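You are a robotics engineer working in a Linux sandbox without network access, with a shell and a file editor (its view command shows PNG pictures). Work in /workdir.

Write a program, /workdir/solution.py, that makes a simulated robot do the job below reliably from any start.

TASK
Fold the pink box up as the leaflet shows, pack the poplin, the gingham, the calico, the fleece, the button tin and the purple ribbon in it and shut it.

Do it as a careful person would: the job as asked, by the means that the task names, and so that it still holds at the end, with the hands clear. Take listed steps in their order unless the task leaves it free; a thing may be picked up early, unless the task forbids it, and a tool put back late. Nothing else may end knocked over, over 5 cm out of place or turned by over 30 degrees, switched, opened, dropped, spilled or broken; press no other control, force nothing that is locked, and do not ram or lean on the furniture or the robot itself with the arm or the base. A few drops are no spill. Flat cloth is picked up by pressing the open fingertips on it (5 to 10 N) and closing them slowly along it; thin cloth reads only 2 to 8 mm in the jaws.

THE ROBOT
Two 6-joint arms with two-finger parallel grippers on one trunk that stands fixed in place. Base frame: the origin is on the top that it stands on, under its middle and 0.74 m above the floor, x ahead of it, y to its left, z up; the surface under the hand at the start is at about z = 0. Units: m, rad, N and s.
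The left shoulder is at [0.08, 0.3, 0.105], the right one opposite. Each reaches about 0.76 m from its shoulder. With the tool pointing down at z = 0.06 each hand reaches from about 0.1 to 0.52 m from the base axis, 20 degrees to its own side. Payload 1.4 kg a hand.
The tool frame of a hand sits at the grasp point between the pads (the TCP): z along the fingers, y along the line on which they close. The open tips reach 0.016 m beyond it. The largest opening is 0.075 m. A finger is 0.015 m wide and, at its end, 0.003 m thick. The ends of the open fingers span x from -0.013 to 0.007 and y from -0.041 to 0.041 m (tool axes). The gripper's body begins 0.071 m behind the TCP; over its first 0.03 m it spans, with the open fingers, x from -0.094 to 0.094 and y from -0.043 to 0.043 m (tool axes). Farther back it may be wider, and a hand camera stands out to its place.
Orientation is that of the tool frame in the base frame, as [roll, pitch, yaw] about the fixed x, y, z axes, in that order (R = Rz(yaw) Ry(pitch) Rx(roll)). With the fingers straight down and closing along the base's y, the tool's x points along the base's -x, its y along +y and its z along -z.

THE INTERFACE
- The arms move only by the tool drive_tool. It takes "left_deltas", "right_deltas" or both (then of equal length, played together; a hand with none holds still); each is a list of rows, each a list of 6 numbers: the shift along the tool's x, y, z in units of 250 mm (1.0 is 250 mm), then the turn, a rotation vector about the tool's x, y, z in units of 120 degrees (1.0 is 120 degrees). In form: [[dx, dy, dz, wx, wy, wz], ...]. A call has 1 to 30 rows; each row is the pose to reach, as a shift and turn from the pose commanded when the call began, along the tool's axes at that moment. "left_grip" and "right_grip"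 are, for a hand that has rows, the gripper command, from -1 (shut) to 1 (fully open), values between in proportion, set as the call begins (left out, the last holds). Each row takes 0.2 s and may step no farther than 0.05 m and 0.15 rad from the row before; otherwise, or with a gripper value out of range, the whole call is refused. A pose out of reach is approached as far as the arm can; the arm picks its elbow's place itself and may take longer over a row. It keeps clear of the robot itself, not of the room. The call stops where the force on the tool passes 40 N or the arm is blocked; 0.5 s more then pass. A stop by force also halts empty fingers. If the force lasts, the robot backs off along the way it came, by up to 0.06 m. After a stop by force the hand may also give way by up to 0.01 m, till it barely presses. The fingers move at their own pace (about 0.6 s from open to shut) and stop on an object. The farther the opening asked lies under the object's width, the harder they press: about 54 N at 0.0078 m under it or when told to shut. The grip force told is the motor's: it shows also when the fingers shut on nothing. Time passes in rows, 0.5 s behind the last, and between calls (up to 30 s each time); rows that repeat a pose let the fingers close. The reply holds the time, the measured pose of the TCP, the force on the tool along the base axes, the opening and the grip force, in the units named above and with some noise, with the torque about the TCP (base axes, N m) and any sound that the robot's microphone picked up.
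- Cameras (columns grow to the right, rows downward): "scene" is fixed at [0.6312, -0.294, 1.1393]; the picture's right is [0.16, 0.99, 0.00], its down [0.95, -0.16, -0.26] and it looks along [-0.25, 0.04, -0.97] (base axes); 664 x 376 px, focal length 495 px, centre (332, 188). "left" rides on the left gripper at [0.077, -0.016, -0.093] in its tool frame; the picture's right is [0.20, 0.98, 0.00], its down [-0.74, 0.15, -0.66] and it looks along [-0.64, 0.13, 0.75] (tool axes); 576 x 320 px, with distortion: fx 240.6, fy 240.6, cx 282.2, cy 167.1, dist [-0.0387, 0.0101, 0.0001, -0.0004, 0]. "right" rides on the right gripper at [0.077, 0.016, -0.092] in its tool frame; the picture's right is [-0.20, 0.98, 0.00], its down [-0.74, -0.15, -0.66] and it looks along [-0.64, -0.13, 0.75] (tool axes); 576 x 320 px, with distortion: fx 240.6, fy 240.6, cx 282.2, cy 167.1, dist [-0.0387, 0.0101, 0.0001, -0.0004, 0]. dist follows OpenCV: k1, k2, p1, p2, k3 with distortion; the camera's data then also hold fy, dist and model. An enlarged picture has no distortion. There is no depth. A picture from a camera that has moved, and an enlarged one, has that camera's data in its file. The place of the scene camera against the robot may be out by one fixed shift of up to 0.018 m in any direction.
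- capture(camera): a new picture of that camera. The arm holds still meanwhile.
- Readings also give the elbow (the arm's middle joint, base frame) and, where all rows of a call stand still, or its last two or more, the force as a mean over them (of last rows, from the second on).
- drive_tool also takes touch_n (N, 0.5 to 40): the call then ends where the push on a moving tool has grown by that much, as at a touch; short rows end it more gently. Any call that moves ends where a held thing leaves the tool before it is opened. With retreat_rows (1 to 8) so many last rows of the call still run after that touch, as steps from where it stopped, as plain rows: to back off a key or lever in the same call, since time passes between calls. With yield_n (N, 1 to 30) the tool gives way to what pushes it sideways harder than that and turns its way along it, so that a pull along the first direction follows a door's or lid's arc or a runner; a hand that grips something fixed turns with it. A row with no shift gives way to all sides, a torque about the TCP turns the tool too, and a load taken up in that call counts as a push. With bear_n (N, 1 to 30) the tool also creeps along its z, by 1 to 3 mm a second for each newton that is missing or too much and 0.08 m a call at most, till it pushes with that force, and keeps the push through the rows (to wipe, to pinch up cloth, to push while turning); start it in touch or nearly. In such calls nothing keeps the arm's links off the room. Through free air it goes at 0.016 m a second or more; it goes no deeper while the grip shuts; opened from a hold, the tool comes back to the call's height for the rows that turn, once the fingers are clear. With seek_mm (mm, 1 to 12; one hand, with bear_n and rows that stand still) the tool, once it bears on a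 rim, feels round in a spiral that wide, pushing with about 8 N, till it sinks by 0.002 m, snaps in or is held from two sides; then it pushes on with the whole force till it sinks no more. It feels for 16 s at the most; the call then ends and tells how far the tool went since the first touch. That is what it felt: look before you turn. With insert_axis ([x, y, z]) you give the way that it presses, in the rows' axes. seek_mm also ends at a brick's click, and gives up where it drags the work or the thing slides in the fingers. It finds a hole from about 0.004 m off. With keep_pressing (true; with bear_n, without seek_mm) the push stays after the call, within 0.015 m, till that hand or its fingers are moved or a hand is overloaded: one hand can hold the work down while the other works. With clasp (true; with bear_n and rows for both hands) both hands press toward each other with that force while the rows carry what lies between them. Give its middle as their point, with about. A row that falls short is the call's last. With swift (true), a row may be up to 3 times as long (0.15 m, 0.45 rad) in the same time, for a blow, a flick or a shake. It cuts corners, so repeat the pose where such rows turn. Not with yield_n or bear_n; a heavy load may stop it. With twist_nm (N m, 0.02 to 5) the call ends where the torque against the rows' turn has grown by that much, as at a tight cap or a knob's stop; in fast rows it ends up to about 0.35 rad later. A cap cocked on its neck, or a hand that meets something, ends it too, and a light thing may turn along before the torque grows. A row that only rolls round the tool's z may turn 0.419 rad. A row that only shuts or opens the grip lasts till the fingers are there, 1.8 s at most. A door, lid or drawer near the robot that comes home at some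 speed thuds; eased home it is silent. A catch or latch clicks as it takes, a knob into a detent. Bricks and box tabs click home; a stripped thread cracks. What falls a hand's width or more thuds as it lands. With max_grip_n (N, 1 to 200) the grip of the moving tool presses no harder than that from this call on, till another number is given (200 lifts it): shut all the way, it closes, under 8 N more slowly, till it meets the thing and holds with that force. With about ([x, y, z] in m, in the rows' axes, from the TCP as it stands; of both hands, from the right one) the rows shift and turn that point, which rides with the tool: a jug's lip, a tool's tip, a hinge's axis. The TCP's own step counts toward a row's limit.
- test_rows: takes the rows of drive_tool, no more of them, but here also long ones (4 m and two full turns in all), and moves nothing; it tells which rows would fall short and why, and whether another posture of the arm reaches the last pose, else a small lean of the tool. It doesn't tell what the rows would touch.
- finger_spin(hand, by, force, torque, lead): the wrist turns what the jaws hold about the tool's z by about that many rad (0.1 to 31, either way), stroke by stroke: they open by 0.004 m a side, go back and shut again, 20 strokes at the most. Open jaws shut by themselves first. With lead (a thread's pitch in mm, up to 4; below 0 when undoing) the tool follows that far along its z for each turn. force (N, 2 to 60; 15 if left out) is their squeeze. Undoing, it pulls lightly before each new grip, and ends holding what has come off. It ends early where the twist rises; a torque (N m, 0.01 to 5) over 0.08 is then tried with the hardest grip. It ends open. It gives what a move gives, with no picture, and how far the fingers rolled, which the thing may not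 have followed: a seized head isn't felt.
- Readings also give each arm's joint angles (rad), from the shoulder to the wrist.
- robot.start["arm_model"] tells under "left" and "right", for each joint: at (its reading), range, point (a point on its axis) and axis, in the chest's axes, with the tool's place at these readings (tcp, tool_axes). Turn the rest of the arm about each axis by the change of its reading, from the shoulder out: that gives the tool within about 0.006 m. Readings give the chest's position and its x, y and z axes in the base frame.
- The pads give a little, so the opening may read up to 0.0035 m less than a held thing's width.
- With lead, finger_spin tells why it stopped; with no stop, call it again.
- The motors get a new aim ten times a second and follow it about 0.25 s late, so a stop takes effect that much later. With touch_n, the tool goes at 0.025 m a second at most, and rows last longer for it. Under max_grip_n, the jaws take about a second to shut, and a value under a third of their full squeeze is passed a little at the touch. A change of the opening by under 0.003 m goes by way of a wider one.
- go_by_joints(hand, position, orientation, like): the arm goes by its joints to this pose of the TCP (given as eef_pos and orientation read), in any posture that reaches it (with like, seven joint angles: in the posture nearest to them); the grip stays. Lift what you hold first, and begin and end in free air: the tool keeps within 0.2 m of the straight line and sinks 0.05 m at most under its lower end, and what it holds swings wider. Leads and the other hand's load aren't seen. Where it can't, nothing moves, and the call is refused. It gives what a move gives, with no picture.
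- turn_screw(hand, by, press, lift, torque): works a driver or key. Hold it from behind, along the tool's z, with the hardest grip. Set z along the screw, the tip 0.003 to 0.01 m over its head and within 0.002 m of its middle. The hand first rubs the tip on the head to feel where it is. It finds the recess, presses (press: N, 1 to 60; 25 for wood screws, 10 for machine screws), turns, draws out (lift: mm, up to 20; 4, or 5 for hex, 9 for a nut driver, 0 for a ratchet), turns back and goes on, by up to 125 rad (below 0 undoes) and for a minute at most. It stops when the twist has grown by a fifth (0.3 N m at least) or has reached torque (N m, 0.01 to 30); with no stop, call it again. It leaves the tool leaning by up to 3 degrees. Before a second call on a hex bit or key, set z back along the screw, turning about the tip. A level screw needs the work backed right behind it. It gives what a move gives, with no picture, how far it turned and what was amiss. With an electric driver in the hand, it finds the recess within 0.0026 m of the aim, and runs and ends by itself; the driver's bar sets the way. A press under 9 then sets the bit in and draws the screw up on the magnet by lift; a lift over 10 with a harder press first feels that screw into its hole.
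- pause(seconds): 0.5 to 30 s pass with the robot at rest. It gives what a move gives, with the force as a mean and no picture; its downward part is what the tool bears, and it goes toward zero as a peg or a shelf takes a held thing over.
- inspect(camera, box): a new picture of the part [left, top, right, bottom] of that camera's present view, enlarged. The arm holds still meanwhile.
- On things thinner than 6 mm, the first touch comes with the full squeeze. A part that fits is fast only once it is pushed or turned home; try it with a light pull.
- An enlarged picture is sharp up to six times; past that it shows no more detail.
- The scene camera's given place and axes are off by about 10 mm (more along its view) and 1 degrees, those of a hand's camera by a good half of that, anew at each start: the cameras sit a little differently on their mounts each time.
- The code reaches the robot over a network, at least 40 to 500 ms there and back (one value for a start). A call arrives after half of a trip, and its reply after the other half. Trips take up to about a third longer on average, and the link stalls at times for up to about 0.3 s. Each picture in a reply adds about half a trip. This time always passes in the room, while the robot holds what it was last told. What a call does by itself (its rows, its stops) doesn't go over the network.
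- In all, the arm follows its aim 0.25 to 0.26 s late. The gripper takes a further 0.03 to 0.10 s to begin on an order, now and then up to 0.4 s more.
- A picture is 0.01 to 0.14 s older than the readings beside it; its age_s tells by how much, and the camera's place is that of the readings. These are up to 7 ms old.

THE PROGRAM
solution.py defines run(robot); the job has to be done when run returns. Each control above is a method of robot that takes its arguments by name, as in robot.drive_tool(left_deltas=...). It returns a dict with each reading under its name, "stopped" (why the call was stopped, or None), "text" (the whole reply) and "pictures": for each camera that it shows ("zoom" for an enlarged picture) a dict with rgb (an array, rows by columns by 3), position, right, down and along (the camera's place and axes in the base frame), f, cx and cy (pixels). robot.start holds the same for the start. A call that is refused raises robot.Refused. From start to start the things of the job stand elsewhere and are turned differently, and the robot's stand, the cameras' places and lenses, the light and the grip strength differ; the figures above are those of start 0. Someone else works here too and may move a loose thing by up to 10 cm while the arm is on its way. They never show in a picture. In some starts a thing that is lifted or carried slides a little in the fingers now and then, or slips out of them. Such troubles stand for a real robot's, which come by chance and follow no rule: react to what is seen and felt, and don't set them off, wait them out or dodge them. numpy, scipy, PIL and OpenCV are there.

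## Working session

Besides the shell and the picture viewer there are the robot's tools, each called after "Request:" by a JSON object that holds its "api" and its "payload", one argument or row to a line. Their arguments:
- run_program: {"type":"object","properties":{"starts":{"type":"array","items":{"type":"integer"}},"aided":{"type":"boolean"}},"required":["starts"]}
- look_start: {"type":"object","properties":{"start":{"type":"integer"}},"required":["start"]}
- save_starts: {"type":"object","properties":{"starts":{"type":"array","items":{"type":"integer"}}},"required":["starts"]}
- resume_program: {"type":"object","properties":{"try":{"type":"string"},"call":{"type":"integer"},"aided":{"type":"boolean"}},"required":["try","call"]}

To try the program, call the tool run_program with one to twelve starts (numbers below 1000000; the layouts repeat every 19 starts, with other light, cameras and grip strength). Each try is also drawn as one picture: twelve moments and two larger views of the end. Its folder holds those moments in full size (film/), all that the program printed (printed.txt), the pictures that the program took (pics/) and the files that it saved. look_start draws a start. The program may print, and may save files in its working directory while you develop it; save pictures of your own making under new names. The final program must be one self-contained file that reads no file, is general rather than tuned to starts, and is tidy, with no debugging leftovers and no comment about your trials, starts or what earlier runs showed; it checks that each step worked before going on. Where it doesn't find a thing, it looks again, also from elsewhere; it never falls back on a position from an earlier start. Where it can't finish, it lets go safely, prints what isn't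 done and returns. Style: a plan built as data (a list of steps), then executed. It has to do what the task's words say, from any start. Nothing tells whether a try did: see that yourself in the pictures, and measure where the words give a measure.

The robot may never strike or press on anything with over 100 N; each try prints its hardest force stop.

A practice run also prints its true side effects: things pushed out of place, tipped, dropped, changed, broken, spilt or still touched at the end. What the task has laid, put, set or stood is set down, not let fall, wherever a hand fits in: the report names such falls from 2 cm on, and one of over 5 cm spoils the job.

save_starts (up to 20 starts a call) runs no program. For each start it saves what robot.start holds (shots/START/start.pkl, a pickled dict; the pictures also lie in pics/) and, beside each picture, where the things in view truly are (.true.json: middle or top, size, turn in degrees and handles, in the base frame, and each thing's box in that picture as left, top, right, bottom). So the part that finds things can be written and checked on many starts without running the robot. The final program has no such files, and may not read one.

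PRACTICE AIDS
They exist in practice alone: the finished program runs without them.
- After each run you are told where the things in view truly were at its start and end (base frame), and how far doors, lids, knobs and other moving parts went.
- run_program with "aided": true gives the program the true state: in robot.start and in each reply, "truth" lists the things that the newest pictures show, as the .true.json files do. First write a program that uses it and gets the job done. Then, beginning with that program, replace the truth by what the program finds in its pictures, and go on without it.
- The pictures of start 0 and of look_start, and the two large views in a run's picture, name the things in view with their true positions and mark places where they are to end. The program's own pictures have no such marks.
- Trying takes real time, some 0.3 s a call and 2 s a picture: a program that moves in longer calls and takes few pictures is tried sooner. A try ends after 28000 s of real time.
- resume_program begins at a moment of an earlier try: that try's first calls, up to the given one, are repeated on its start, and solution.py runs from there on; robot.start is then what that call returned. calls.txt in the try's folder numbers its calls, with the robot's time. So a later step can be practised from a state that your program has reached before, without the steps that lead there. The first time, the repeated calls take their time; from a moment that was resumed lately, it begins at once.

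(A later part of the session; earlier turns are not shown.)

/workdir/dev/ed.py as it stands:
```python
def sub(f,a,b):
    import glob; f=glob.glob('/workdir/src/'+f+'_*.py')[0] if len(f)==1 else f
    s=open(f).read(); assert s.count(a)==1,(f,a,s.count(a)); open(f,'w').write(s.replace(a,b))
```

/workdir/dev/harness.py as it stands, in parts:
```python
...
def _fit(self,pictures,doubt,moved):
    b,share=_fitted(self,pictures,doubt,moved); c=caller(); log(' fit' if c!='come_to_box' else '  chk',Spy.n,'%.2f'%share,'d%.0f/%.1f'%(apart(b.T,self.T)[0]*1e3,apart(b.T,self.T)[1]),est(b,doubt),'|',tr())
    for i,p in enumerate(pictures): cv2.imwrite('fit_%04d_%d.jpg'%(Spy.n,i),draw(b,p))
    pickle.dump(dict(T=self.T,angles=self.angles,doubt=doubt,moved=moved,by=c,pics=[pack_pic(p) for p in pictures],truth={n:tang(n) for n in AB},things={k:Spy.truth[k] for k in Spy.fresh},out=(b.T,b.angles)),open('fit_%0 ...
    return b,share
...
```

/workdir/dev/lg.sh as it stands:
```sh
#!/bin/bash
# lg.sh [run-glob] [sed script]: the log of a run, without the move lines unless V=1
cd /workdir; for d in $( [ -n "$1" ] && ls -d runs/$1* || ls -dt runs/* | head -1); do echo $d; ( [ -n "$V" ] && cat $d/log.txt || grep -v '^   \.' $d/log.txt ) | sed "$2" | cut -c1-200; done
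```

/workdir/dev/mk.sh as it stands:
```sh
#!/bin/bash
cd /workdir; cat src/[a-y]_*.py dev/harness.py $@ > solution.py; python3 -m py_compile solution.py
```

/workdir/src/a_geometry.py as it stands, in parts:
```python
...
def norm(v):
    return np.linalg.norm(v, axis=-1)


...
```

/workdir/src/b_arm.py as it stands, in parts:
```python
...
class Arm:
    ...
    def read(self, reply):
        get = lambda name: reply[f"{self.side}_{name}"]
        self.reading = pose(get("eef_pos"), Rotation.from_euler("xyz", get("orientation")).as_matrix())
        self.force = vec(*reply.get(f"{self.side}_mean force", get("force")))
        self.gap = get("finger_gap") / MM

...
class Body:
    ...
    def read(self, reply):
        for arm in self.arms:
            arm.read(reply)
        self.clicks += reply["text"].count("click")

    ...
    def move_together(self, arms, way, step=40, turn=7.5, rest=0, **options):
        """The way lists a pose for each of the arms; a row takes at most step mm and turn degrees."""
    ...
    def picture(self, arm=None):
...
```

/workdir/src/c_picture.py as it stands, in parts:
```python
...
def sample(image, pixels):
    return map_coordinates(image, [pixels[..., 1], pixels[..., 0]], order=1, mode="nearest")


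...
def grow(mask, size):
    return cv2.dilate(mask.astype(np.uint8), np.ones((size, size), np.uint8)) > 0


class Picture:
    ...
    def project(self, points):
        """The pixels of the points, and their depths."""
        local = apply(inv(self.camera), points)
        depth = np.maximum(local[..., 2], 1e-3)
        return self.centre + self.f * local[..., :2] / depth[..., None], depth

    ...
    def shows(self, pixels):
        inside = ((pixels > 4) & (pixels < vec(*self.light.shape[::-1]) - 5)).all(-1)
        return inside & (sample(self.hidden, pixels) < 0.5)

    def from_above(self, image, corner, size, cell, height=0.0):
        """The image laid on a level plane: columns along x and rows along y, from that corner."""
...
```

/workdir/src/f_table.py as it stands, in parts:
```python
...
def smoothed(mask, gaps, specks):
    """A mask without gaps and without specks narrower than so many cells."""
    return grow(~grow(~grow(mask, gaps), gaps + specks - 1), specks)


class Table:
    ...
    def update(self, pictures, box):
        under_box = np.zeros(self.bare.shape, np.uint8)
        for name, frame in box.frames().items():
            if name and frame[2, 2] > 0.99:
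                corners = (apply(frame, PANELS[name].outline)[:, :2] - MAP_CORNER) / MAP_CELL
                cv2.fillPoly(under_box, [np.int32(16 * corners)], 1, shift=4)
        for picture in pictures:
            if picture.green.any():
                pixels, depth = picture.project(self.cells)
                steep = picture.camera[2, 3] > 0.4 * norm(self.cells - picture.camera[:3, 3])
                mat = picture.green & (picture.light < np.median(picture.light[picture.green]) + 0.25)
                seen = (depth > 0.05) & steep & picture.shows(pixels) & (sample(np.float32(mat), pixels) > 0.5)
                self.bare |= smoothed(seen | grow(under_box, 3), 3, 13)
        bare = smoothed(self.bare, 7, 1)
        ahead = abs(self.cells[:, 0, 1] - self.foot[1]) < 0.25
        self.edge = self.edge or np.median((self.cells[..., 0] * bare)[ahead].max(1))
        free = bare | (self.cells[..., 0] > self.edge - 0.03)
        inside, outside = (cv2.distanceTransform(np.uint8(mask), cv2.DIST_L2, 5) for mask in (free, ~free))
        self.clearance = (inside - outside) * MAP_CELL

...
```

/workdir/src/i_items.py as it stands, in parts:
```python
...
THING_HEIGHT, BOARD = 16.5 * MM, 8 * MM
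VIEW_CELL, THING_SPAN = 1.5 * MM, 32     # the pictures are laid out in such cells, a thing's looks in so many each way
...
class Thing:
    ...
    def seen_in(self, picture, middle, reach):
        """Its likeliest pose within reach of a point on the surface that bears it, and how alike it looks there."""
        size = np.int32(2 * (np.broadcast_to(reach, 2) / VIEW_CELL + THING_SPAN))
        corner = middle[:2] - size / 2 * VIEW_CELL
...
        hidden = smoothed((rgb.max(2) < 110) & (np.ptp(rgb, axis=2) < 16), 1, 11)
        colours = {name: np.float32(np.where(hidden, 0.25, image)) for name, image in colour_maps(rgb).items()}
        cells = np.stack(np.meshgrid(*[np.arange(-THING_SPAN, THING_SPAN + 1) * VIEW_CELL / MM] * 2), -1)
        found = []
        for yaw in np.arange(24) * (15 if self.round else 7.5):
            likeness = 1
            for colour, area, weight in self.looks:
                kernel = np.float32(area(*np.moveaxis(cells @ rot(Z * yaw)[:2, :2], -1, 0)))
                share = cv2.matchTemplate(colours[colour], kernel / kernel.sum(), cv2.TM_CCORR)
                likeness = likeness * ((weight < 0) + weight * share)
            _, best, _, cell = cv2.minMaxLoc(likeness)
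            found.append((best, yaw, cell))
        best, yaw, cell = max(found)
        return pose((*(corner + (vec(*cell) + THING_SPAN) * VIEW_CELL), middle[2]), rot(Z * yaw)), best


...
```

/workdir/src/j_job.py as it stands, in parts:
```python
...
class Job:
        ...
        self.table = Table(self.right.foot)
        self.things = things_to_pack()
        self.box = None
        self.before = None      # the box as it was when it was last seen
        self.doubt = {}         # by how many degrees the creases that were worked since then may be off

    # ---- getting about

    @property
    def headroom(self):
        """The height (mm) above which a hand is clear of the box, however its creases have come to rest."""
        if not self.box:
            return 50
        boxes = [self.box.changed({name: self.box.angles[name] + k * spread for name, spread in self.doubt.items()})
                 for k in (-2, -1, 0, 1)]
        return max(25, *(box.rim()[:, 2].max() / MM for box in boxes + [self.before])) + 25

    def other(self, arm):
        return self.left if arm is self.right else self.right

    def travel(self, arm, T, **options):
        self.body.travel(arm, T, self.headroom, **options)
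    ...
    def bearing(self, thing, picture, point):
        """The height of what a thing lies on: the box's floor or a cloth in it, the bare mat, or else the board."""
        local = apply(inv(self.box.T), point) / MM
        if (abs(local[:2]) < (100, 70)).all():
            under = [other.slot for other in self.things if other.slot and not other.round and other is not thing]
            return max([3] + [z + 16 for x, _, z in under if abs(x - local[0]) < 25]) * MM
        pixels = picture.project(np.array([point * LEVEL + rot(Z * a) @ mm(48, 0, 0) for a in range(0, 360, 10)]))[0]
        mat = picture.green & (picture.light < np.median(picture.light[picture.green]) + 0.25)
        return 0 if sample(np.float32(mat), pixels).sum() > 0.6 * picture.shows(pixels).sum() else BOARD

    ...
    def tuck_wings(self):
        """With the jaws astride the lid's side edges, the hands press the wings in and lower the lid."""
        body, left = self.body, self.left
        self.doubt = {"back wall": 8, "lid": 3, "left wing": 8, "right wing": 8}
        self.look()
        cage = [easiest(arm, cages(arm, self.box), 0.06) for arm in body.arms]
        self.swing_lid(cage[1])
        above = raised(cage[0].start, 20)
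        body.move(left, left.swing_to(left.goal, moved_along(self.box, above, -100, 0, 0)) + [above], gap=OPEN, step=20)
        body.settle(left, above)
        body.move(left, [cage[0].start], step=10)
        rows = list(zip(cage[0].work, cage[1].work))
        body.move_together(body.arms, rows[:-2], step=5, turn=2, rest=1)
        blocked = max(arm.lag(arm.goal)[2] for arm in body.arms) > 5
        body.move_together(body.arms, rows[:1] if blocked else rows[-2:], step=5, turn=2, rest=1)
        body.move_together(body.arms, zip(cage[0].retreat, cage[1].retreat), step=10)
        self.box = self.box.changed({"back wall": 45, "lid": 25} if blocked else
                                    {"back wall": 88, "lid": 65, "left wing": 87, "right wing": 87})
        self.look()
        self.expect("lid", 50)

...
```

```bash
cd /workdir && dev/lg.sh 081 's/ \(LS\|RS\|LFE\|RFE\|FW\|WT\|IW\|LBE\|RBE\)[0-9]*//g' | grep -v '  way' | head -36; V=1 dev/lg.sh 081 's/ \(LS\|RS\|LFE\|RFE\|FW\|WT\|IW\|LBE\|RBE\)[0-9]*//g' | sed -n '/== 23/,$p' | grep -v '  way'
```

```text
runs/081_start0
resumed 079_start0/state_1243.5_0.2711.pkl 1243.5
  see 556 poplin 0.87 (320 150 0) 172 d (-2 2) | T ('(311 153 16)', -5.0, 0)
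  see 556 gingham 0.78 (431 133 0) 172 d (-2 4) | T ('(421 137 16)', -10.0, 0)
  see 556 calico 0.90 (311 69 8) 165 d (1 1) | T ('(300 76 16)', -11.0, 0)
  see 556 fleece 0.93 (422 51 8) 172 d (1 -1) | T ('(411 60 16)', -6.0, 0)
  see 556 button tin 0.72 (304 -8 0) 0 d (-2 2) | T ('(296 -3 17)', -8.0, 0)
  see 556 purple ribbon 0.91 (406 -24 8) -15 d (1 1) | T ('(395 -16 17)', -8.0, 0)
  see 559 poplin 0.90 (330 148 8) 172 d (-10 1) | T ('(311 153 16)', -5.0, 0)
 fit 569 0.75 d2/0.1 E[313 -180 -90.9] | T[301 -173 -90.0 0] BW35 LW52
  see 569 poplin 0.46 (316 -121 52) 0 d (-1 1) | T ('(300 -116 60)', 2.0, 0)
  see 576 poplin 0.96 (313 -122 3) 0 d (1 -1) | T ('(299 -117 11)', 2.0, 0)
== 18 pack the poplin call 577 t 1293.5
  see 580 gingham 0.77 (441 130 8) 172 d (-8 4) | T ('(421 137 16)', -10.0, 0)
 fit 588 0.74 d2/0.2 E[313 -180 -90.6] | T[301 -173 -90.0 0] BW35 LW52
  see 588 gingham 0.53 (319 -116 51) 172 d (2 5) | T ('(300 -114 60)', -3.0, 0)
  see 595 gingham 0.43 (315 -127 19) 0 d (-1 -5) | T ('(298 -119 27)', -3.0, 0)
== 19 pack the gingham call 596 t 1329.8
  see 601 calico 0.84 (310 71 8) 172 d (1 1) | T ('(300 76 16)', -11.0, 0)
 fit 612 0.86 d1/0.5 E[311 -179 -91.3] | T[301 -173 -90.0 0] BW35
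  see 612 calico 0.76 (319 -181 50) 172 d (4 -1) | T ('(304 -173 60)', 177.0, 0)
  see 619 calico 0.88 (317 -179 3) 172 d (1 1) | T ('(303 -173 11)', 177.0, 0)
== 20 pack the calico call 620 t 1385.2
  see 623 fleece 0.87 (430 52 8) 172 d (1 1) | T ('(411 60 16)', -6.0, 0)
 fit 632 0.88 d0/0.2 E[311 -180 -91.0] | T[301 -173 -90.0 0] BW35
  see 632 fleece 0.76 (324 -180 49) 0 d (8 -1) | T ('(300 -173 59)', 1.0, 0)
  see 639 fleece 0.85 (308 -177 19) 0 d (-1 -1) | T ('(291 -170 27)', 0.0, 0)
== 21 pack the fleece call 640 t 1422.0
  see 643 button tin 0.77 (307 -7 8) -15 d (-5 -2) | T ('(296 -3 17)', -8.0, 0)
 fit 652 0.89 d1/0.1 E[311 -181 -90.7] | T[301 -173 -90.0 0] BW35
  see 652 button tin 0.61 (290 -238 52) -45 d (1 -1) | T ('(279 -231 61)', -42.0, 0)
  see 659 button tin 0.78 (287 -238 3) -45 d (-1 1) | T ('(278 -231 12)', -42.0, 0)
== 22 pack the button tin call 660 t 1459.1
  see 663 purple ribbon 0.99 (406 -22 8) -15 d (-1 1) | T ('(395 -16 17)', -8.0, 0)
 fit 671 0.81 d2/0.2 E[313 -181 -90.6] | T[301 -173 -90.0 0] BW35 RW51
  see 671 purple ribbon 0.94 (345 -238 51) -15 d (2 -1) | T ('(334 -231 60)', -34.0, 0)
== 23 pack the purple ribbon call 679 t 1495.3
 fit 683 0.92 d1/0.2 E[310 -179 -90.6] BW36 LID-2 LW59 RW56 | T[301 -173 -90.0 0] BW35 RW51
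 fit 687 0.88 d1/0.2 E[309 -180 -90.7] | T[301 -173 -90.0 0] BW35 LW52 RW51 FL90
 fit 692 0.89 d1/0.3 E[310 -179 -90.9] | T[301 -173 -90.0 0] RW51 FL90
   . 693 swing_lid l tip (-63 -53 40) lag (7 7 20) F (-1 -1 5) gap 49.6 T[301 -173 -90.0 0] RW51 FL90
   . 695 swing_lid r tip (90 -5 89) lag (-1 12 4) F (1 2 2) gap 75.0 T[301 -173 -90.0 0] LW51 RW50 FL90
   . 696 settle r tip (89 -7 89) lag (-2 10 4) F (0 2 2) gap 75.0 T[301 -173 -90.0 0] LW49 RW49 FL90
   . 697 settle r tip (89 -16 87) lag (-3 1 3) F (0 2 1) gap 75.0 T[301 -173 -90.0 0] LW41 RW41 FL90
   . 698 settle r tip (89 -17 86) lag (-2 -0 1) F (-0 4 3) gap 75.0 T[301 -173 -90.0 0] LW40 RW40 FL90
   . 699 swing_lid l tip (-191 -70 86) lag (1 -0 -1) F (3 0 0) gap 49.6 T[297 -174 -92.0 0] LID55 LW39 RW39 FL90
   . 701 tuck_wings l tip (-90 -16 106) lag (1 1 0) F (-2 -1 -1) gap 74.7 T[296 -175 -92.0 0] LID56 LW38 RW38 FL90
   . 702 tuck_wings l tip (-91 -17 89) lag (-0 -0 4) F (-0 -0 0) gap 74.7 T[296 -175 -92.0 0] LID56 LW37 RW37 FL90
   . 703 tuck_wings l tip (-54 -10 92) lag (-9 7 6) F (-4 -0 4) gap 75.0 T[291 -165 -90.0 0] LID53 LW120 RW69 FL90
   . 703 tuck_wings r tip (64 -8 90) lag (14 12 10) F (7 2 13) gap 75.0 T[291 -165 -90.0 0] LID53 LW120 RW69 FL90
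   . 704 tuck_wings l tip (-91 -18 86) lag (0 -1 1) F (-1 -1 -1) gap 74.7 T[249 -168 -95.0 0] LID46 LW65 RW51 FL90
   . 704 tuck_wings r tip (91 -29 81) lag (0 -13 -4) F (1 2 0) gap 75.0 T[249 -168 -95.0 0] LID46 LW65 RW51 FL90
   . 705 tuck_wings l tip (-179 -21 106) lag (2 2 -1) F (1 0 0) gap 74.7 T[218 -144 -87.0 0] LID34 LW65 RW51 FL89
   . 705 tuck_wings r tip (177 -39 104) lag (-5 -15 -3) F (0 -1 -1) gap 75.0 T[218 -144 -87.0 0] LID34 LW65 RW51 FL89
 fit 710 0.38 d58/2.6 E[261 -149 -88.0] BW71 LID22 LW64 RW57 | T[218 -144 -87.0 0] BW50 LID31 RW51 FL89
 fit 710 0.38 d58/2.6 E[261 -149 -88.0] BW71 LID22 LW64 RW57 | T[218 -144 -87.0 0] BW50 LID31 RW51 FL89
 fit 710 0.93 d87/2.6 E[228 -151 -87.9] BW49 LID30 LW64 RW56 | T[218 -144 -87.0 0] BW50 LID31 RW51 FL89
 fit 710 0.93 d1/2.4 E[228 -151 -87.9] BW49 LID30 LW64 RW56 | T[218 -144 -87.0 0] BW50 LID31 RW51 FL89
 fit 710 0.93 d11/17.4 E[228 -150 -88.0] BW50 LID30 LW64 RW56 | T[218 -144 -87.0 0] BW50 LID31 RW51 FL89
FAILED 710 expect the lid stands at 30 degrees
   . 711 let_go l tip (-502 197 107) lag (1 -0 1) F (-0 -1 -1) gap 74.7 T[218 -144 -87.0 0] BW50 LID31 RW51 FL89
   . 712 let_go l tip (-503 193 154) lag (-0 -0 -1) F (-1 3 1) gap 74.7 T[218 -144 -87.0 0] BW50 LID31 RW51 FL89
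   . 713 let_go r tip (124 46 191) lag (-0 0 -0) F (-0 0 0) gap 75.0 T[218 -144 -87.0 0] BW50 LID31 RW51 FL89
   . 714 let_go r tip (126 37 239) lag (-1 0 -2) F (0 0 -1) gap 75.0 T[218 -144 -87.0 0] BW50 LID31 RW51 FL89
 fit 719 0.92 d2/0.0 E[226 -149 -88.0] | T[218 -144 -87.0 0] BW50 LID31 LW65 RW51 FL89
 fit 724 0.69 d2/0.0 E[228 -148 -88.0] | T[218 -144 -87.0 0] BW44 LID30 LW65
   . 725 pinch r tip (-103 -1 19) lag (-0 -1 2) F (0 -1 1) gap 30.4 T[218 -144 -87.0 0] BW44 LW65
   . 726 pinch r tip (-103 -1 19) lag (-0 -1 2) F (0 -1 0) gap 2.2 T[218 -144 -87.0 1] BW44 LW68
   . 727 pinch r tip (-76 89 21) lag (-3 -1 -2) F (0 -1 -2) gap 2.2 T[303 -165 -91.0 1] BW44 LW68
   . 728 pinch r tip (-107 -1 19) lag (-4 -1 1) F (-1 0 2) gap 2.2 T[303 -164 -91.0 1] BW44 LW68
   . 729 grip r tip (-105 -1 18) lag (-3 -1 1) F (-0 0 0) gap 22.0 T[303 -164 -91.0 0] BW44 LW65
   . 730 pinch r tip (-106 -2 59) lag (0 -2 -2) F (2 -2 -2) gap 22.0 T[303 -164 -91.0 0] BW44 LW65
 fit 734 0.50 d22/0.8 E[332 -171 -91.2] | T[303 -164 -91.0 0] LID29 RW51 FL90
 fit 734 0.50 d22/0.8 E[332 -171 -91.2] | T[303 -164 -91.0 0] LID29 RW51 FL90
 fit 734 0.36 d88/4.4 E[311 -172 -92.4] | T[303 -164 -91.0 0] LID29 RW51 FL90
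 fit 734 0.50 d12/0.7 E[332 -171 -91.3] | T[303 -164 -91.0 0] LID29 RW51 FL90
 fit 734 0.50 d11/1.7 E[332 -171 -91.3] | T[303 -164 -91.0 0] LID29 RW51 FL90
 fit 738 0.53 d20/0.7 E[312 -170 -91.9] | T[303 -164 -91.0 0] BW41 LID30 LW64
FAILED 738 check_box the box has moved
Trace check_box:1360 < come_to_box:1364 < pinch:1409 < bring:1433 < carry_out:1712 <run_path>.Failed: the box has moved
```

```bash
cd /workdir && python3 - <<'E'
exec(open('/workdir/dev/ed.py').read())
sub('i','''        level = middle[2] + THING_HEIGHT * (1 if self.round else 0.6)
        rgb = picture.from_above(picture.balanced, corner, size, VIEW_CELL, level)''','''        rgb = picture.from_above(picture.balanced, corner, size, VIEW_CELL, middle[2] + THING_HEIGHT)''')
sub('j','''        mat = picture.green & (picture.light < np.median(picture.light[picture.green]) + 0.25)
        return 0 if sample(np.float32(mat), pixels).sum() > 0.6 * picture.shows(pixels).sum() else BOARD''','''        mat, lit = (sample(np.float32(mask), pixels).sum() for mask in (picture.mat, picture.rgb.max(2) > 100))
        return 0 if mat > 0.65 * lit else BOARD''')
sub('c','''    @property
    def balanced''','''    @property
    def mat(self):
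        return self.green & (self.light < np.median(self.light[self.green]) + 0.25) if self.green.any() else self.green

    @property
    def balanced''')
sub('f','''            if picture.green.any():
                pixels, depth = picture.project(self.cells)
                steep = picture.camera[2, 3] > 0.4 * norm(self.cells - picture.camera[:3, 3])
                mat = picture.green & (picture.light < np.median(picture.light[picture.green]) + 0.25)
                seen = (depth > 0.05) & steep & picture.shows(pixels) & (sample(np.float32(mat), pixels) > 0.5)
                self.bare |= smoothed(seen | grow(under_box, 3), 3, 13)
''','''            pixels, depth = picture.project(self.cells)
            steep = picture.camera[2, 3] > 0.4 * norm(self.cells - picture.camera[:3, 3])
            seen = (depth > 0.05) & steep & picture.shows(pixels) & (sample(np.float32(picture.mat), pixels) > 0.5)
            self.bare |= smoothed(seen | grow(under_box, 3), 3, 13)
''')
sub('j','''        body.move_together(body.arms, rows[:-2], step=5, turn=2, rest=1)
''','''        for row in rows[:-2]:
            body.move_together(body.arms, [row], step=5, turn=2, rest=1)
''')
sub('dev/harness.py',"c!='come_to_box'","c!='check_box'")
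E
cat > dev/x.py <<'E'
ATTEMPTS=1; WATCH=('tuck_wings','shut','follow')
E
dev/mk.sh dev/x.py
cat > dev/l2.sh <<'E'
#!/bin/bash
V=$V /workdir/dev/lg.sh "$1" 's/ \(LS\|RS\|LFE\|RFE\|FW\|WT\|IW\|LBE\|RBE\)[0-9]*//g; s/ gap 7[45].[0-9]//' | grep -v '  way'
E
chmod +x dev/l2.sh
```

```text
(no output)
```

Request:
{"api": "resume_program", "payload": {
  "try": "081_start0",
  "call": 679,
  "aided": true
}}

```text
start 0: the program ran to its end; ended at 1608 s after 62 calls; force stops 0; side effects: none; picture: runs/082_start0/film.png
truly, at the start (base frame, m): pink box middle [0.357, -0.29, 0.002], turned -179.0 degrees; poplin middle [0.311, 0.153, 0.016], turned -5.0 degrees; pink box inside top [0.357, -0.292, 0.003], turned -179.0 degrees; gingham middle [0.421, 0.137, 0.016], turned -10.0 degrees; calico middle [0.3, 0.076, 0.016], turned -11.0 degrees; fleece middle [0.411, 0.06, 0.016], turned -6.0 degrees; button tin middle [0.296, -0.003, 0.017], turned -8.0 degrees; purple ribbon middle [0.395, -0.016, 0.017], turned -8.0 degrees; pink box left side middle [0.479, -0.289, 0.002], turned to 0.0 degrees (shut 90.0, open 0.0); pink box back wall middle [0.358, -0.382, 0.002], turned to -0.0 degrees (shut 90.0, open 0.0); pink box front wall middle [0.356, -0.199, 0.002], turned to -0.0 degrees (shut 90.0, open 0.0); pink box left back ear middle [0.479, -0.379, 0.002], turned to 0.0 degrees (shut 90.0, open 0.0); pink box left front ear middle [0.477, -0.197, 0.002], turned to 0.0 degrees (shut 90.0, open 0.0); pink box wall top middle [0.356, -0.176, 0.002], turned to -0.0 degrees (shut 90.0, open 0.0); pink box inner wall middle [0.356, -0.154, 0.002], turned to 0.0 degrees (shut 90.0, open 0.0); pink box right side middle [0.236, -0.292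, 0.002], turned to 0.0 degrees (shut 90.0, open 0.0)
truly, at the end (base frame, m): pink box middle [0.271, -0.181, 0.002], turned -79.0 degrees; poplin middle [0.258, -0.12, 0.011], turned 13.0 degrees; pink box inside top [0.273, -0.18, 0.003], turned -79.0 degrees; gingham middle [0.257, -0.121, 0.027], turned 10.0 degrees; calico middle [0.273, -0.176, 0.011], turned -174.0 degrees; fleece middle [0.261, -0.174, 0.027], turned 9.0 degrees; button tin middle [0.26, -0.242, 0.012], turned -31.0 degrees; purple ribbon middle [0.318, -0.231, 0.012], turned -23.0 degrees; pink box lid flap middle [0.358, -0.164, 0.165], turned to 89.4 degrees (shut 90.0, open 0.0); pink box right lid wing middle [0.377, -0.267, 0.101], turned to 60.5 degrees (shut 90.0, open 0.0); pink box lid middle [0.37, -0.162, 0.098], turned to 37.1 degrees (shut 90.0, open 0.0); pink box right side middle [0.29, -0.281, 0.021], turned to 88.3 degrees (shut 90.0, open 0.0); pink box wall top middle [0.204, -0.193, 0.041], turned to 81.6 degrees (shut 90.0, open 0.0); pink box right back ear middle [0.353, -0.246, 0.022], turned to 88.4 degrees (shut 90.0, open 0.0); pink box inner wall middle [0.207, -0.193, 0.022], turned to 97.2 degrees (shut 90.0, open 0.0); pink box front wall middle [0.2, -0.194, 0.021], turned to 89.3 degrees (shut 90.0, open 0.0)
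truly, parts that move: pink box left side turns from 90 (shut) to 0 (open) degrees: 0 at the start, 0 to 90 on the way, 88.3 at the end; pink box back wall turns from 90 (shut) to 0 (open) degrees: -0 at the start, -0 to 91 on the way, 49.7 at the end; pink box front wall turns from 90 (shut) to 0 (open) degrees: -0 at the start, -0 to 89.3 on the way, 89.3 at the end; pink box left back ear turns from 90 (shut) to 0 (open) degrees: 0 at the start, 0 to 87.5 on the way, 87.5 at the end; pink box left front ear turns from 90 (shut) to 0 (open) degrees: 0 at the start, 0 to 89.5 on the way, 89.5 at the end; pink box wall top turns from 90 (shut) to 0 (open) degrees: -0 at the start, -0 to 81.6 on the way, 81.6 at the end; pink box inner wall turns from 90 (shut) to 0 (open) degrees: 0 at the start, 0 to 97.3 on the way, 97.2 at the end; pink box right side turns from 90 (shut) to 0 (open) degrees: 0 at the start, 0 to 88.4 on the way, 88.3 at the end
```

```bash
cd /workdir && V=1 dev/l2.sh | tail -n +9; d=$(ls -dt runs/* | head -1); ls $d/pics | grep png | tr '\n' ' '
```

```text
   . 697 settle r tip (89 -16 87) lag (-2 1 2) F (1 2 1) T[301 -173 -90.0 0] LW42 RW42 FL90
   . 698 settle r tip (89 -17 86) lag (-2 0 1) F (1 3 2) T[301 -173 -90.0 0] LW40 RW40 FL90
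   . 699 swing_lid l tip (-192 -70 86) lag (-0 0 -1) F (3 1 -0) gap 49.6 T[297 -174 -92.0 0] LID55 LW39 RW39 FL90
   . 703 tuck_wings l tip (-90 -16 107) lag (0 0 1) F (-2 -2 -2) T[297 -175 -92.0 0] BW91 LID55 LW38 RW38 FL90
   . 706 tuck_wings l tip (-90 -17 98) lag (1 0 12) F (-1 1 6) T[297 -175 -92.0 0] BW91 LID57 LW36 RW36 FL90
   . 709 tuck_wings l tip (-90 -17 97) lag (1 0 12) F (-2 1 5) T[296 -175 -92.0 0] BW91 LID58 LW35 RW34 FL90
   . 709 tuck_wings r tip (92 -26 84) lag (2 -10 -1) F (-0 0 0) T[296 -175 -92.0 0] BW91 LID58 LW35 RW34 FL90
   . 712 tuck_wings l tip (-87 -16 96) lag (-16 -4 3) F (-5 -1 2) T[297 -176 -92.0 0] BW91 LID58 LW34 RW33 FL90
   . 712 tuck_wings r tip (87 -27 84) lag (12 -12 -7) F (4 -0 2) T[297 -176 -92.0 0] BW91 LID58 LW34 RW33 FL90
   . 715 tuck_wings l tip (-76 6 112) lag (-8 3 1) F (-1 1 1) T[294 -173 -91.0 1] BW89 LID49 LW53 RW47 FL90
   . 715 tuck_wings r tip (80 -15 101) lag (9 -16 -9) F (0 -0 -1) T[294 -173 -91.0 1] BW89 LID49 LW53 RW47 FL90
   . 718 tuck_wings l tip (-72 14 117) lag (-11 4 -1) F (-3 0 0) T[281 -170 -86.0 0] BW85 LID46 LW52 RW60 FL90
   . 718 tuck_wings r tip (76 -8 106) lag (11 -16 -10) F (2 -0 -1) T[281 -170 -86.0 0] BW85 LID46 LW52 RW60 FL90
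   . 721 tuck_wings l tip (-70 16 116) lag (-18 6 -3) F (-3 0 1) T[279 -173 -85.0 0] BW83 LID45 LW52 RW78 FL90
   . 721 tuck_wings r tip (71 -8 106) lag (14 -16 -10) F (4 1 1) T[279 -173 -85.0 0] BW83 LID45 LW52 RW78 FL90
   . 724 tuck_wings l tip (-67 15 115) lag (-23 5 -5) F (-4 2 1) T[277 -175 -84.0 0] BW83 LID46 LW52 RW92 FL90
   . 724 tuck_wings r tip (66 -9 105) lag (16 -17 -12) F (3 -1 0) T[277 -175 -84.0 0] BW83 LID46 LW52 RW92 FL90
   . 727 tuck_wings l tip (-65 4 97) lag (-20 11 -4) F (-3 2 2) T[278 -177 -83.0 0] BW90 LID52 LW46 RW100 FL90
   . 727 tuck_wings r tip (64 -28 85) lag (14 -18 -11) F (3 -0 1) T[278 -177 -83.0 0] BW90 LID52 LW46 RW100 FL90
   . 730 tuck_wings l tip (-63 -4 89) lag (-18 13 4) F (-6 1 5) T[278 -179 -83.0 0] BW91 LID61 LW28 RW104 FL90
   . 730 tuck_wings r tip (63 -36 71) lag (13 -16 -10) F (4 -1 -0) T[278 -179 -83.0 0] BW91 LID61 LW28 RW104 FL90
   . 733 tuck_wings l tip (-62 -12 83) lag (15 12 18) F (1 2 2) T[277 -183 -81.0 2] BW91 LID69 LW16 RW92 FL89
   . 733 tuck_wings r tip (74 -40 62) lag (-3 -15 -4) F (-1 -0 0) T[277 -183 -81.0 2] BW91 LID69 LW16 RW92 FL89
   . 736 tuck_wings l tip (-181 -22 107) lag (1 2 -1) F (0 1 0) T[271 -181 -79.0 0] BW50 LID37 LW34 RW60 FL89
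   . 736 tuck_wings r tip (178 -39 103) lag (-4 -15 -4) F (-0 -0 -1) T[271 -181 -79.0 0] BW50 LID37 LW34 RW60 FL89
 fit 741 0.88 d30/10.6 E[281 -187 -79.8] BW51 LID36 LW79 RW65 | T[271 -181 -79.0 0] BW50 LID37 RW60 FL89
FAILED 741 expect the lid stands at 36 degrees
Trace expect:1369 < tuck_wings:1643 < carry_out:1715 <run_path>.Failed: the lid stands at 36 degrees
752_scene.png 754_right.png 757_right.png 758_scene.png 762_left.png 763_scene.png 773_scene.png 774_left.png 776_scene.png 777_left.png 779_scene.png 780_left.png 782_scene.png 783_left.png 785_scene.png 786_left.png 788_scene.png 789_left.png 791_scene.png 792_left.png 794_scene.png 795_left.png 797_scene.png 798_left.png 800_scene.png 801_left.png 803_scene.png 804_left.png 806_scene.png 807_left.png 810_scene.png 812_right.png 
```

```bash
cd /workdir && for r in 044 047 049; do echo "## $r"; cat runs/${r}*/log.txt | tail -9 | sed 's/ err .* F / F /; s/ M \[[^]]*\]//; s/T\[\[[^]]*\]//' | cut -c1-170; done; grep -h -E "^after" runs/0[1-5]*/log.txt | sed 's/T\[\[[^]]*\]//' | cut -c1-100 | uniq | head -30; python3 -c "import mujoco" 2>&1 | tail -1
```

```text
## 044
155 r tip [ -0.4 -41.2  95.7] F [-0.3  0.   1.6] gap 14.5  156.0 0] LS90 RS89 FW89 WT82 LID63 LW89 RW88 FL89
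163 r tip [  0.1 -43.6  79.3] F [-0.4 -0.3  1.7] gap 14.5  156.0 0] LS90 RS89 FW89 WT82 LID71 LW89 RW88 FL89
168 r tip [  0.8 -44.7  70.6] F [-0.5  0.2  3.6] gap 14.5  156.0 0] LS90 RS89 FW89 WT82 LID75 LW89 RW88 FL89
174 r tip [  1.3 -45.5  69.9] F [-1.   1.4 10.2] gap 14.5  156.0 0] LS90 RS89 FW89 WT82 LID75 LW89 RW88 FL89
180 r tip [  1.4 -46.5  69.1] F [-1.7  3.8 15.7] gap 14.7  156.0 0] LS90 RS89 FW89 WT84 LID75 LW89 RW88 FL89
== done 40 <lambda> call 536 t 1013.8
free  155.0 0] RS89 FW89 WT84 IW95 RBE89 BW71 LID57 LW89 RW88 FL89
30 s  155.0 0] RS89 FW89 WT84 IW95 RBE88 BW71 LID57 LW89 RW88 FL89
== done 41 let call 546 t 1052.4
## 047
163 r tip [  0.6 -51.2  79.8] F [-0.9 -0.2  1.7] gap 8.5  156.0 0] LS90 RS89 FW89 WT82 BW91 LID72 LW89 RW88 FL101
168 r tip [  0.  -53.2  70.6] F [-0.3  0.   1.3] gap 8.5  156.0 0] LS90 RS89 FW89 WT82 BW91 LID76 LW89 RW88 FL101
174 r tip [  0.  -56.   56.9] F [-0.5  0.3  1. ] gap 8.5  156.0 0] LS90 RS89 FW89 WT82 BW91 LID82 LW89 RW88 FL101
180 r tip [  0.3 -57.2  43.6] F [-0.3  0.3  1.6] gap 8.5  156.0 0] LS90 RS89 FW89 WT82 BW91 LID89 LW89 RW88 FL101
press r tip [ -0.3 -54.5  35.2] F [-0.2 -0.2  2.6] gap 8.5  156.0 0] LS90 RS89 FW89 WT82 BW91 LID92 LW89 RW88 FL101
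== done 40 <lambda> call 575 t 1064.2
free  156.0 0] LS90 RS89 FW89 WT82 RBE89 BW82 LID69 LW89 RW88 FL101
30 s  156.0 0] LS90 RS89 FW89 WT82 RBE89 BW82 LID69 LW89 RW88 FL101
== done 41 let call 585 t 1102.6
## 049
180 r tip [ -0.9 -50.7  44.4] F [0.1 0.1 1.4] gap 32.4  156.0 0] LS90 RS89 FW89 WT82 BW90 LID89 LW89 RW88 FL91
press r tip [ -1.9 -49.7  39.6] F [ 0.1 -0.3  5.1] gap 32.4  156.0 0] LS90 RS89 FW89 WT82 BW90 LID91 LW89 RW88 FL89
press r tip [ -1.5 -49.7  38.4] F [ 0.3  0.8 11.1] gap 32.4  156.0 0] LS90 RS89 FW89 WT82 BW90 LID91 LW89 RW88 FL89
wait r tip [ -1.5 -49.8  38.4] F [ 0.3  0.5 11.2] gap 32.7  156.0 0] LS90 RS89 FW89 WT82 BW90 LID91 LW89 RW88 FL89
wait r tip [ -1.4 -49.9  38.3] F [ 0.2  0.5 11.1] gap 32.7  156.0 0] LS90 RS89 FW89 WT82 BW90 LID91 LW89 RW88 FL89
== done 40 <lambda> call 542 t 1047.9
free  156.0 0] LS90 RS89 FW89 WT82 RBE89 BW79 LID66 LW89 RW88 FL89
30 s  156.0 0] LS90 RS89 FW89 WT82 RBE89 BW79 LID66 LW89 RW88 FL89
== done 41 let call 552 t 1086.5
after 1  147.0 0] LS92 FW89 WT82 IW97 LBE83 RBE88 BW8
after 1  129.0 0] LS92 FW89 WT82 IW97 LBE87 RBE88 BW35 LW89
after 15  129.0 0] LS92 FW89 WT82 IW97 LBE87 RBE88 BW37 LW89
after 90  129.0 0] LS92 FW89 WT82 IW97 LBE87 RBE88 BW37 LW89
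after 10  129.0 0] LS92 FW89 WT82 IW97 LBE87 BW36 LW89
after 1  147.0 0] LS88 LFE90 FW89 WT82 IW97 RBE88 BW10
after 10  130.0 0] LS88 FW89 WT82 IW97 LBE83 RBE88 BW35 LW89
after 10  130.0 0] LS88 FW89 WT82 IW97 LBE83 RBE88 BW36 LW55
```

```bash
cd /workdir; ls; ls src dev old; wc -l src/*; ls runs | tail -8
```

```text
__pycache__
dev
old
pics
runs
shots
solution.py
src
start0
dev:
cal1.pkl
clash.py
dry.py
ed.py
fitk.py
harness.py
it0.py
it1.py
it2.py
it3.py
it4.py
itdata.py
l2.sh
last.sh
lg.sh
lib0.py
lib1.py
load.py
mk.sh
off.py
rect1.py
sheet.py
st.py
t1.py
t2.py
t3.py
t4.py
top.py
x.py
x_none.py

old:
cal1.py
cal2.py
cal3.py
cal4.py
cal5.py
cal6.py
e1.py
e2.py
e3.py
e4.py
e5.py
e6.py
e7.py
f_job2.py
harness1.py
p0.py
p1.py
p2.py
p3.py
p4.py
p5.py
q1.py
q2.py
q3.py
src1
src2
x1.py
x2.py
x3.py
y1.py
y2.py
y3.py
y4.py
y5.py
y6.py
z1.py
z2.py
z3.py
z4.py
z5.py
z6.py
z7.py

src:
a_geometry.py
b_arm.py
c_picture.py
d_box.py
e_calibrate.py
f_table.py
g_folding.py
h_shutting.py
i_items.py
j_job.py
k_plan.py
  104 src/a_geometry.py
  224 src/b_arm.py
   71 src/c_picture.py
  206 src/d_box.py
  138 src/e_calibrate.py
   59 src/f_table.py
  236 src/g_folding.py
   88 src/h_shutting.py
  120 src/i_items.py
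  416 src/j_job.py
   58 src/k_plan.py
 1720 total
078_start12
078_start17
078_start6
078_start8
078_start9
079_start0
081_start0
082_start0
```

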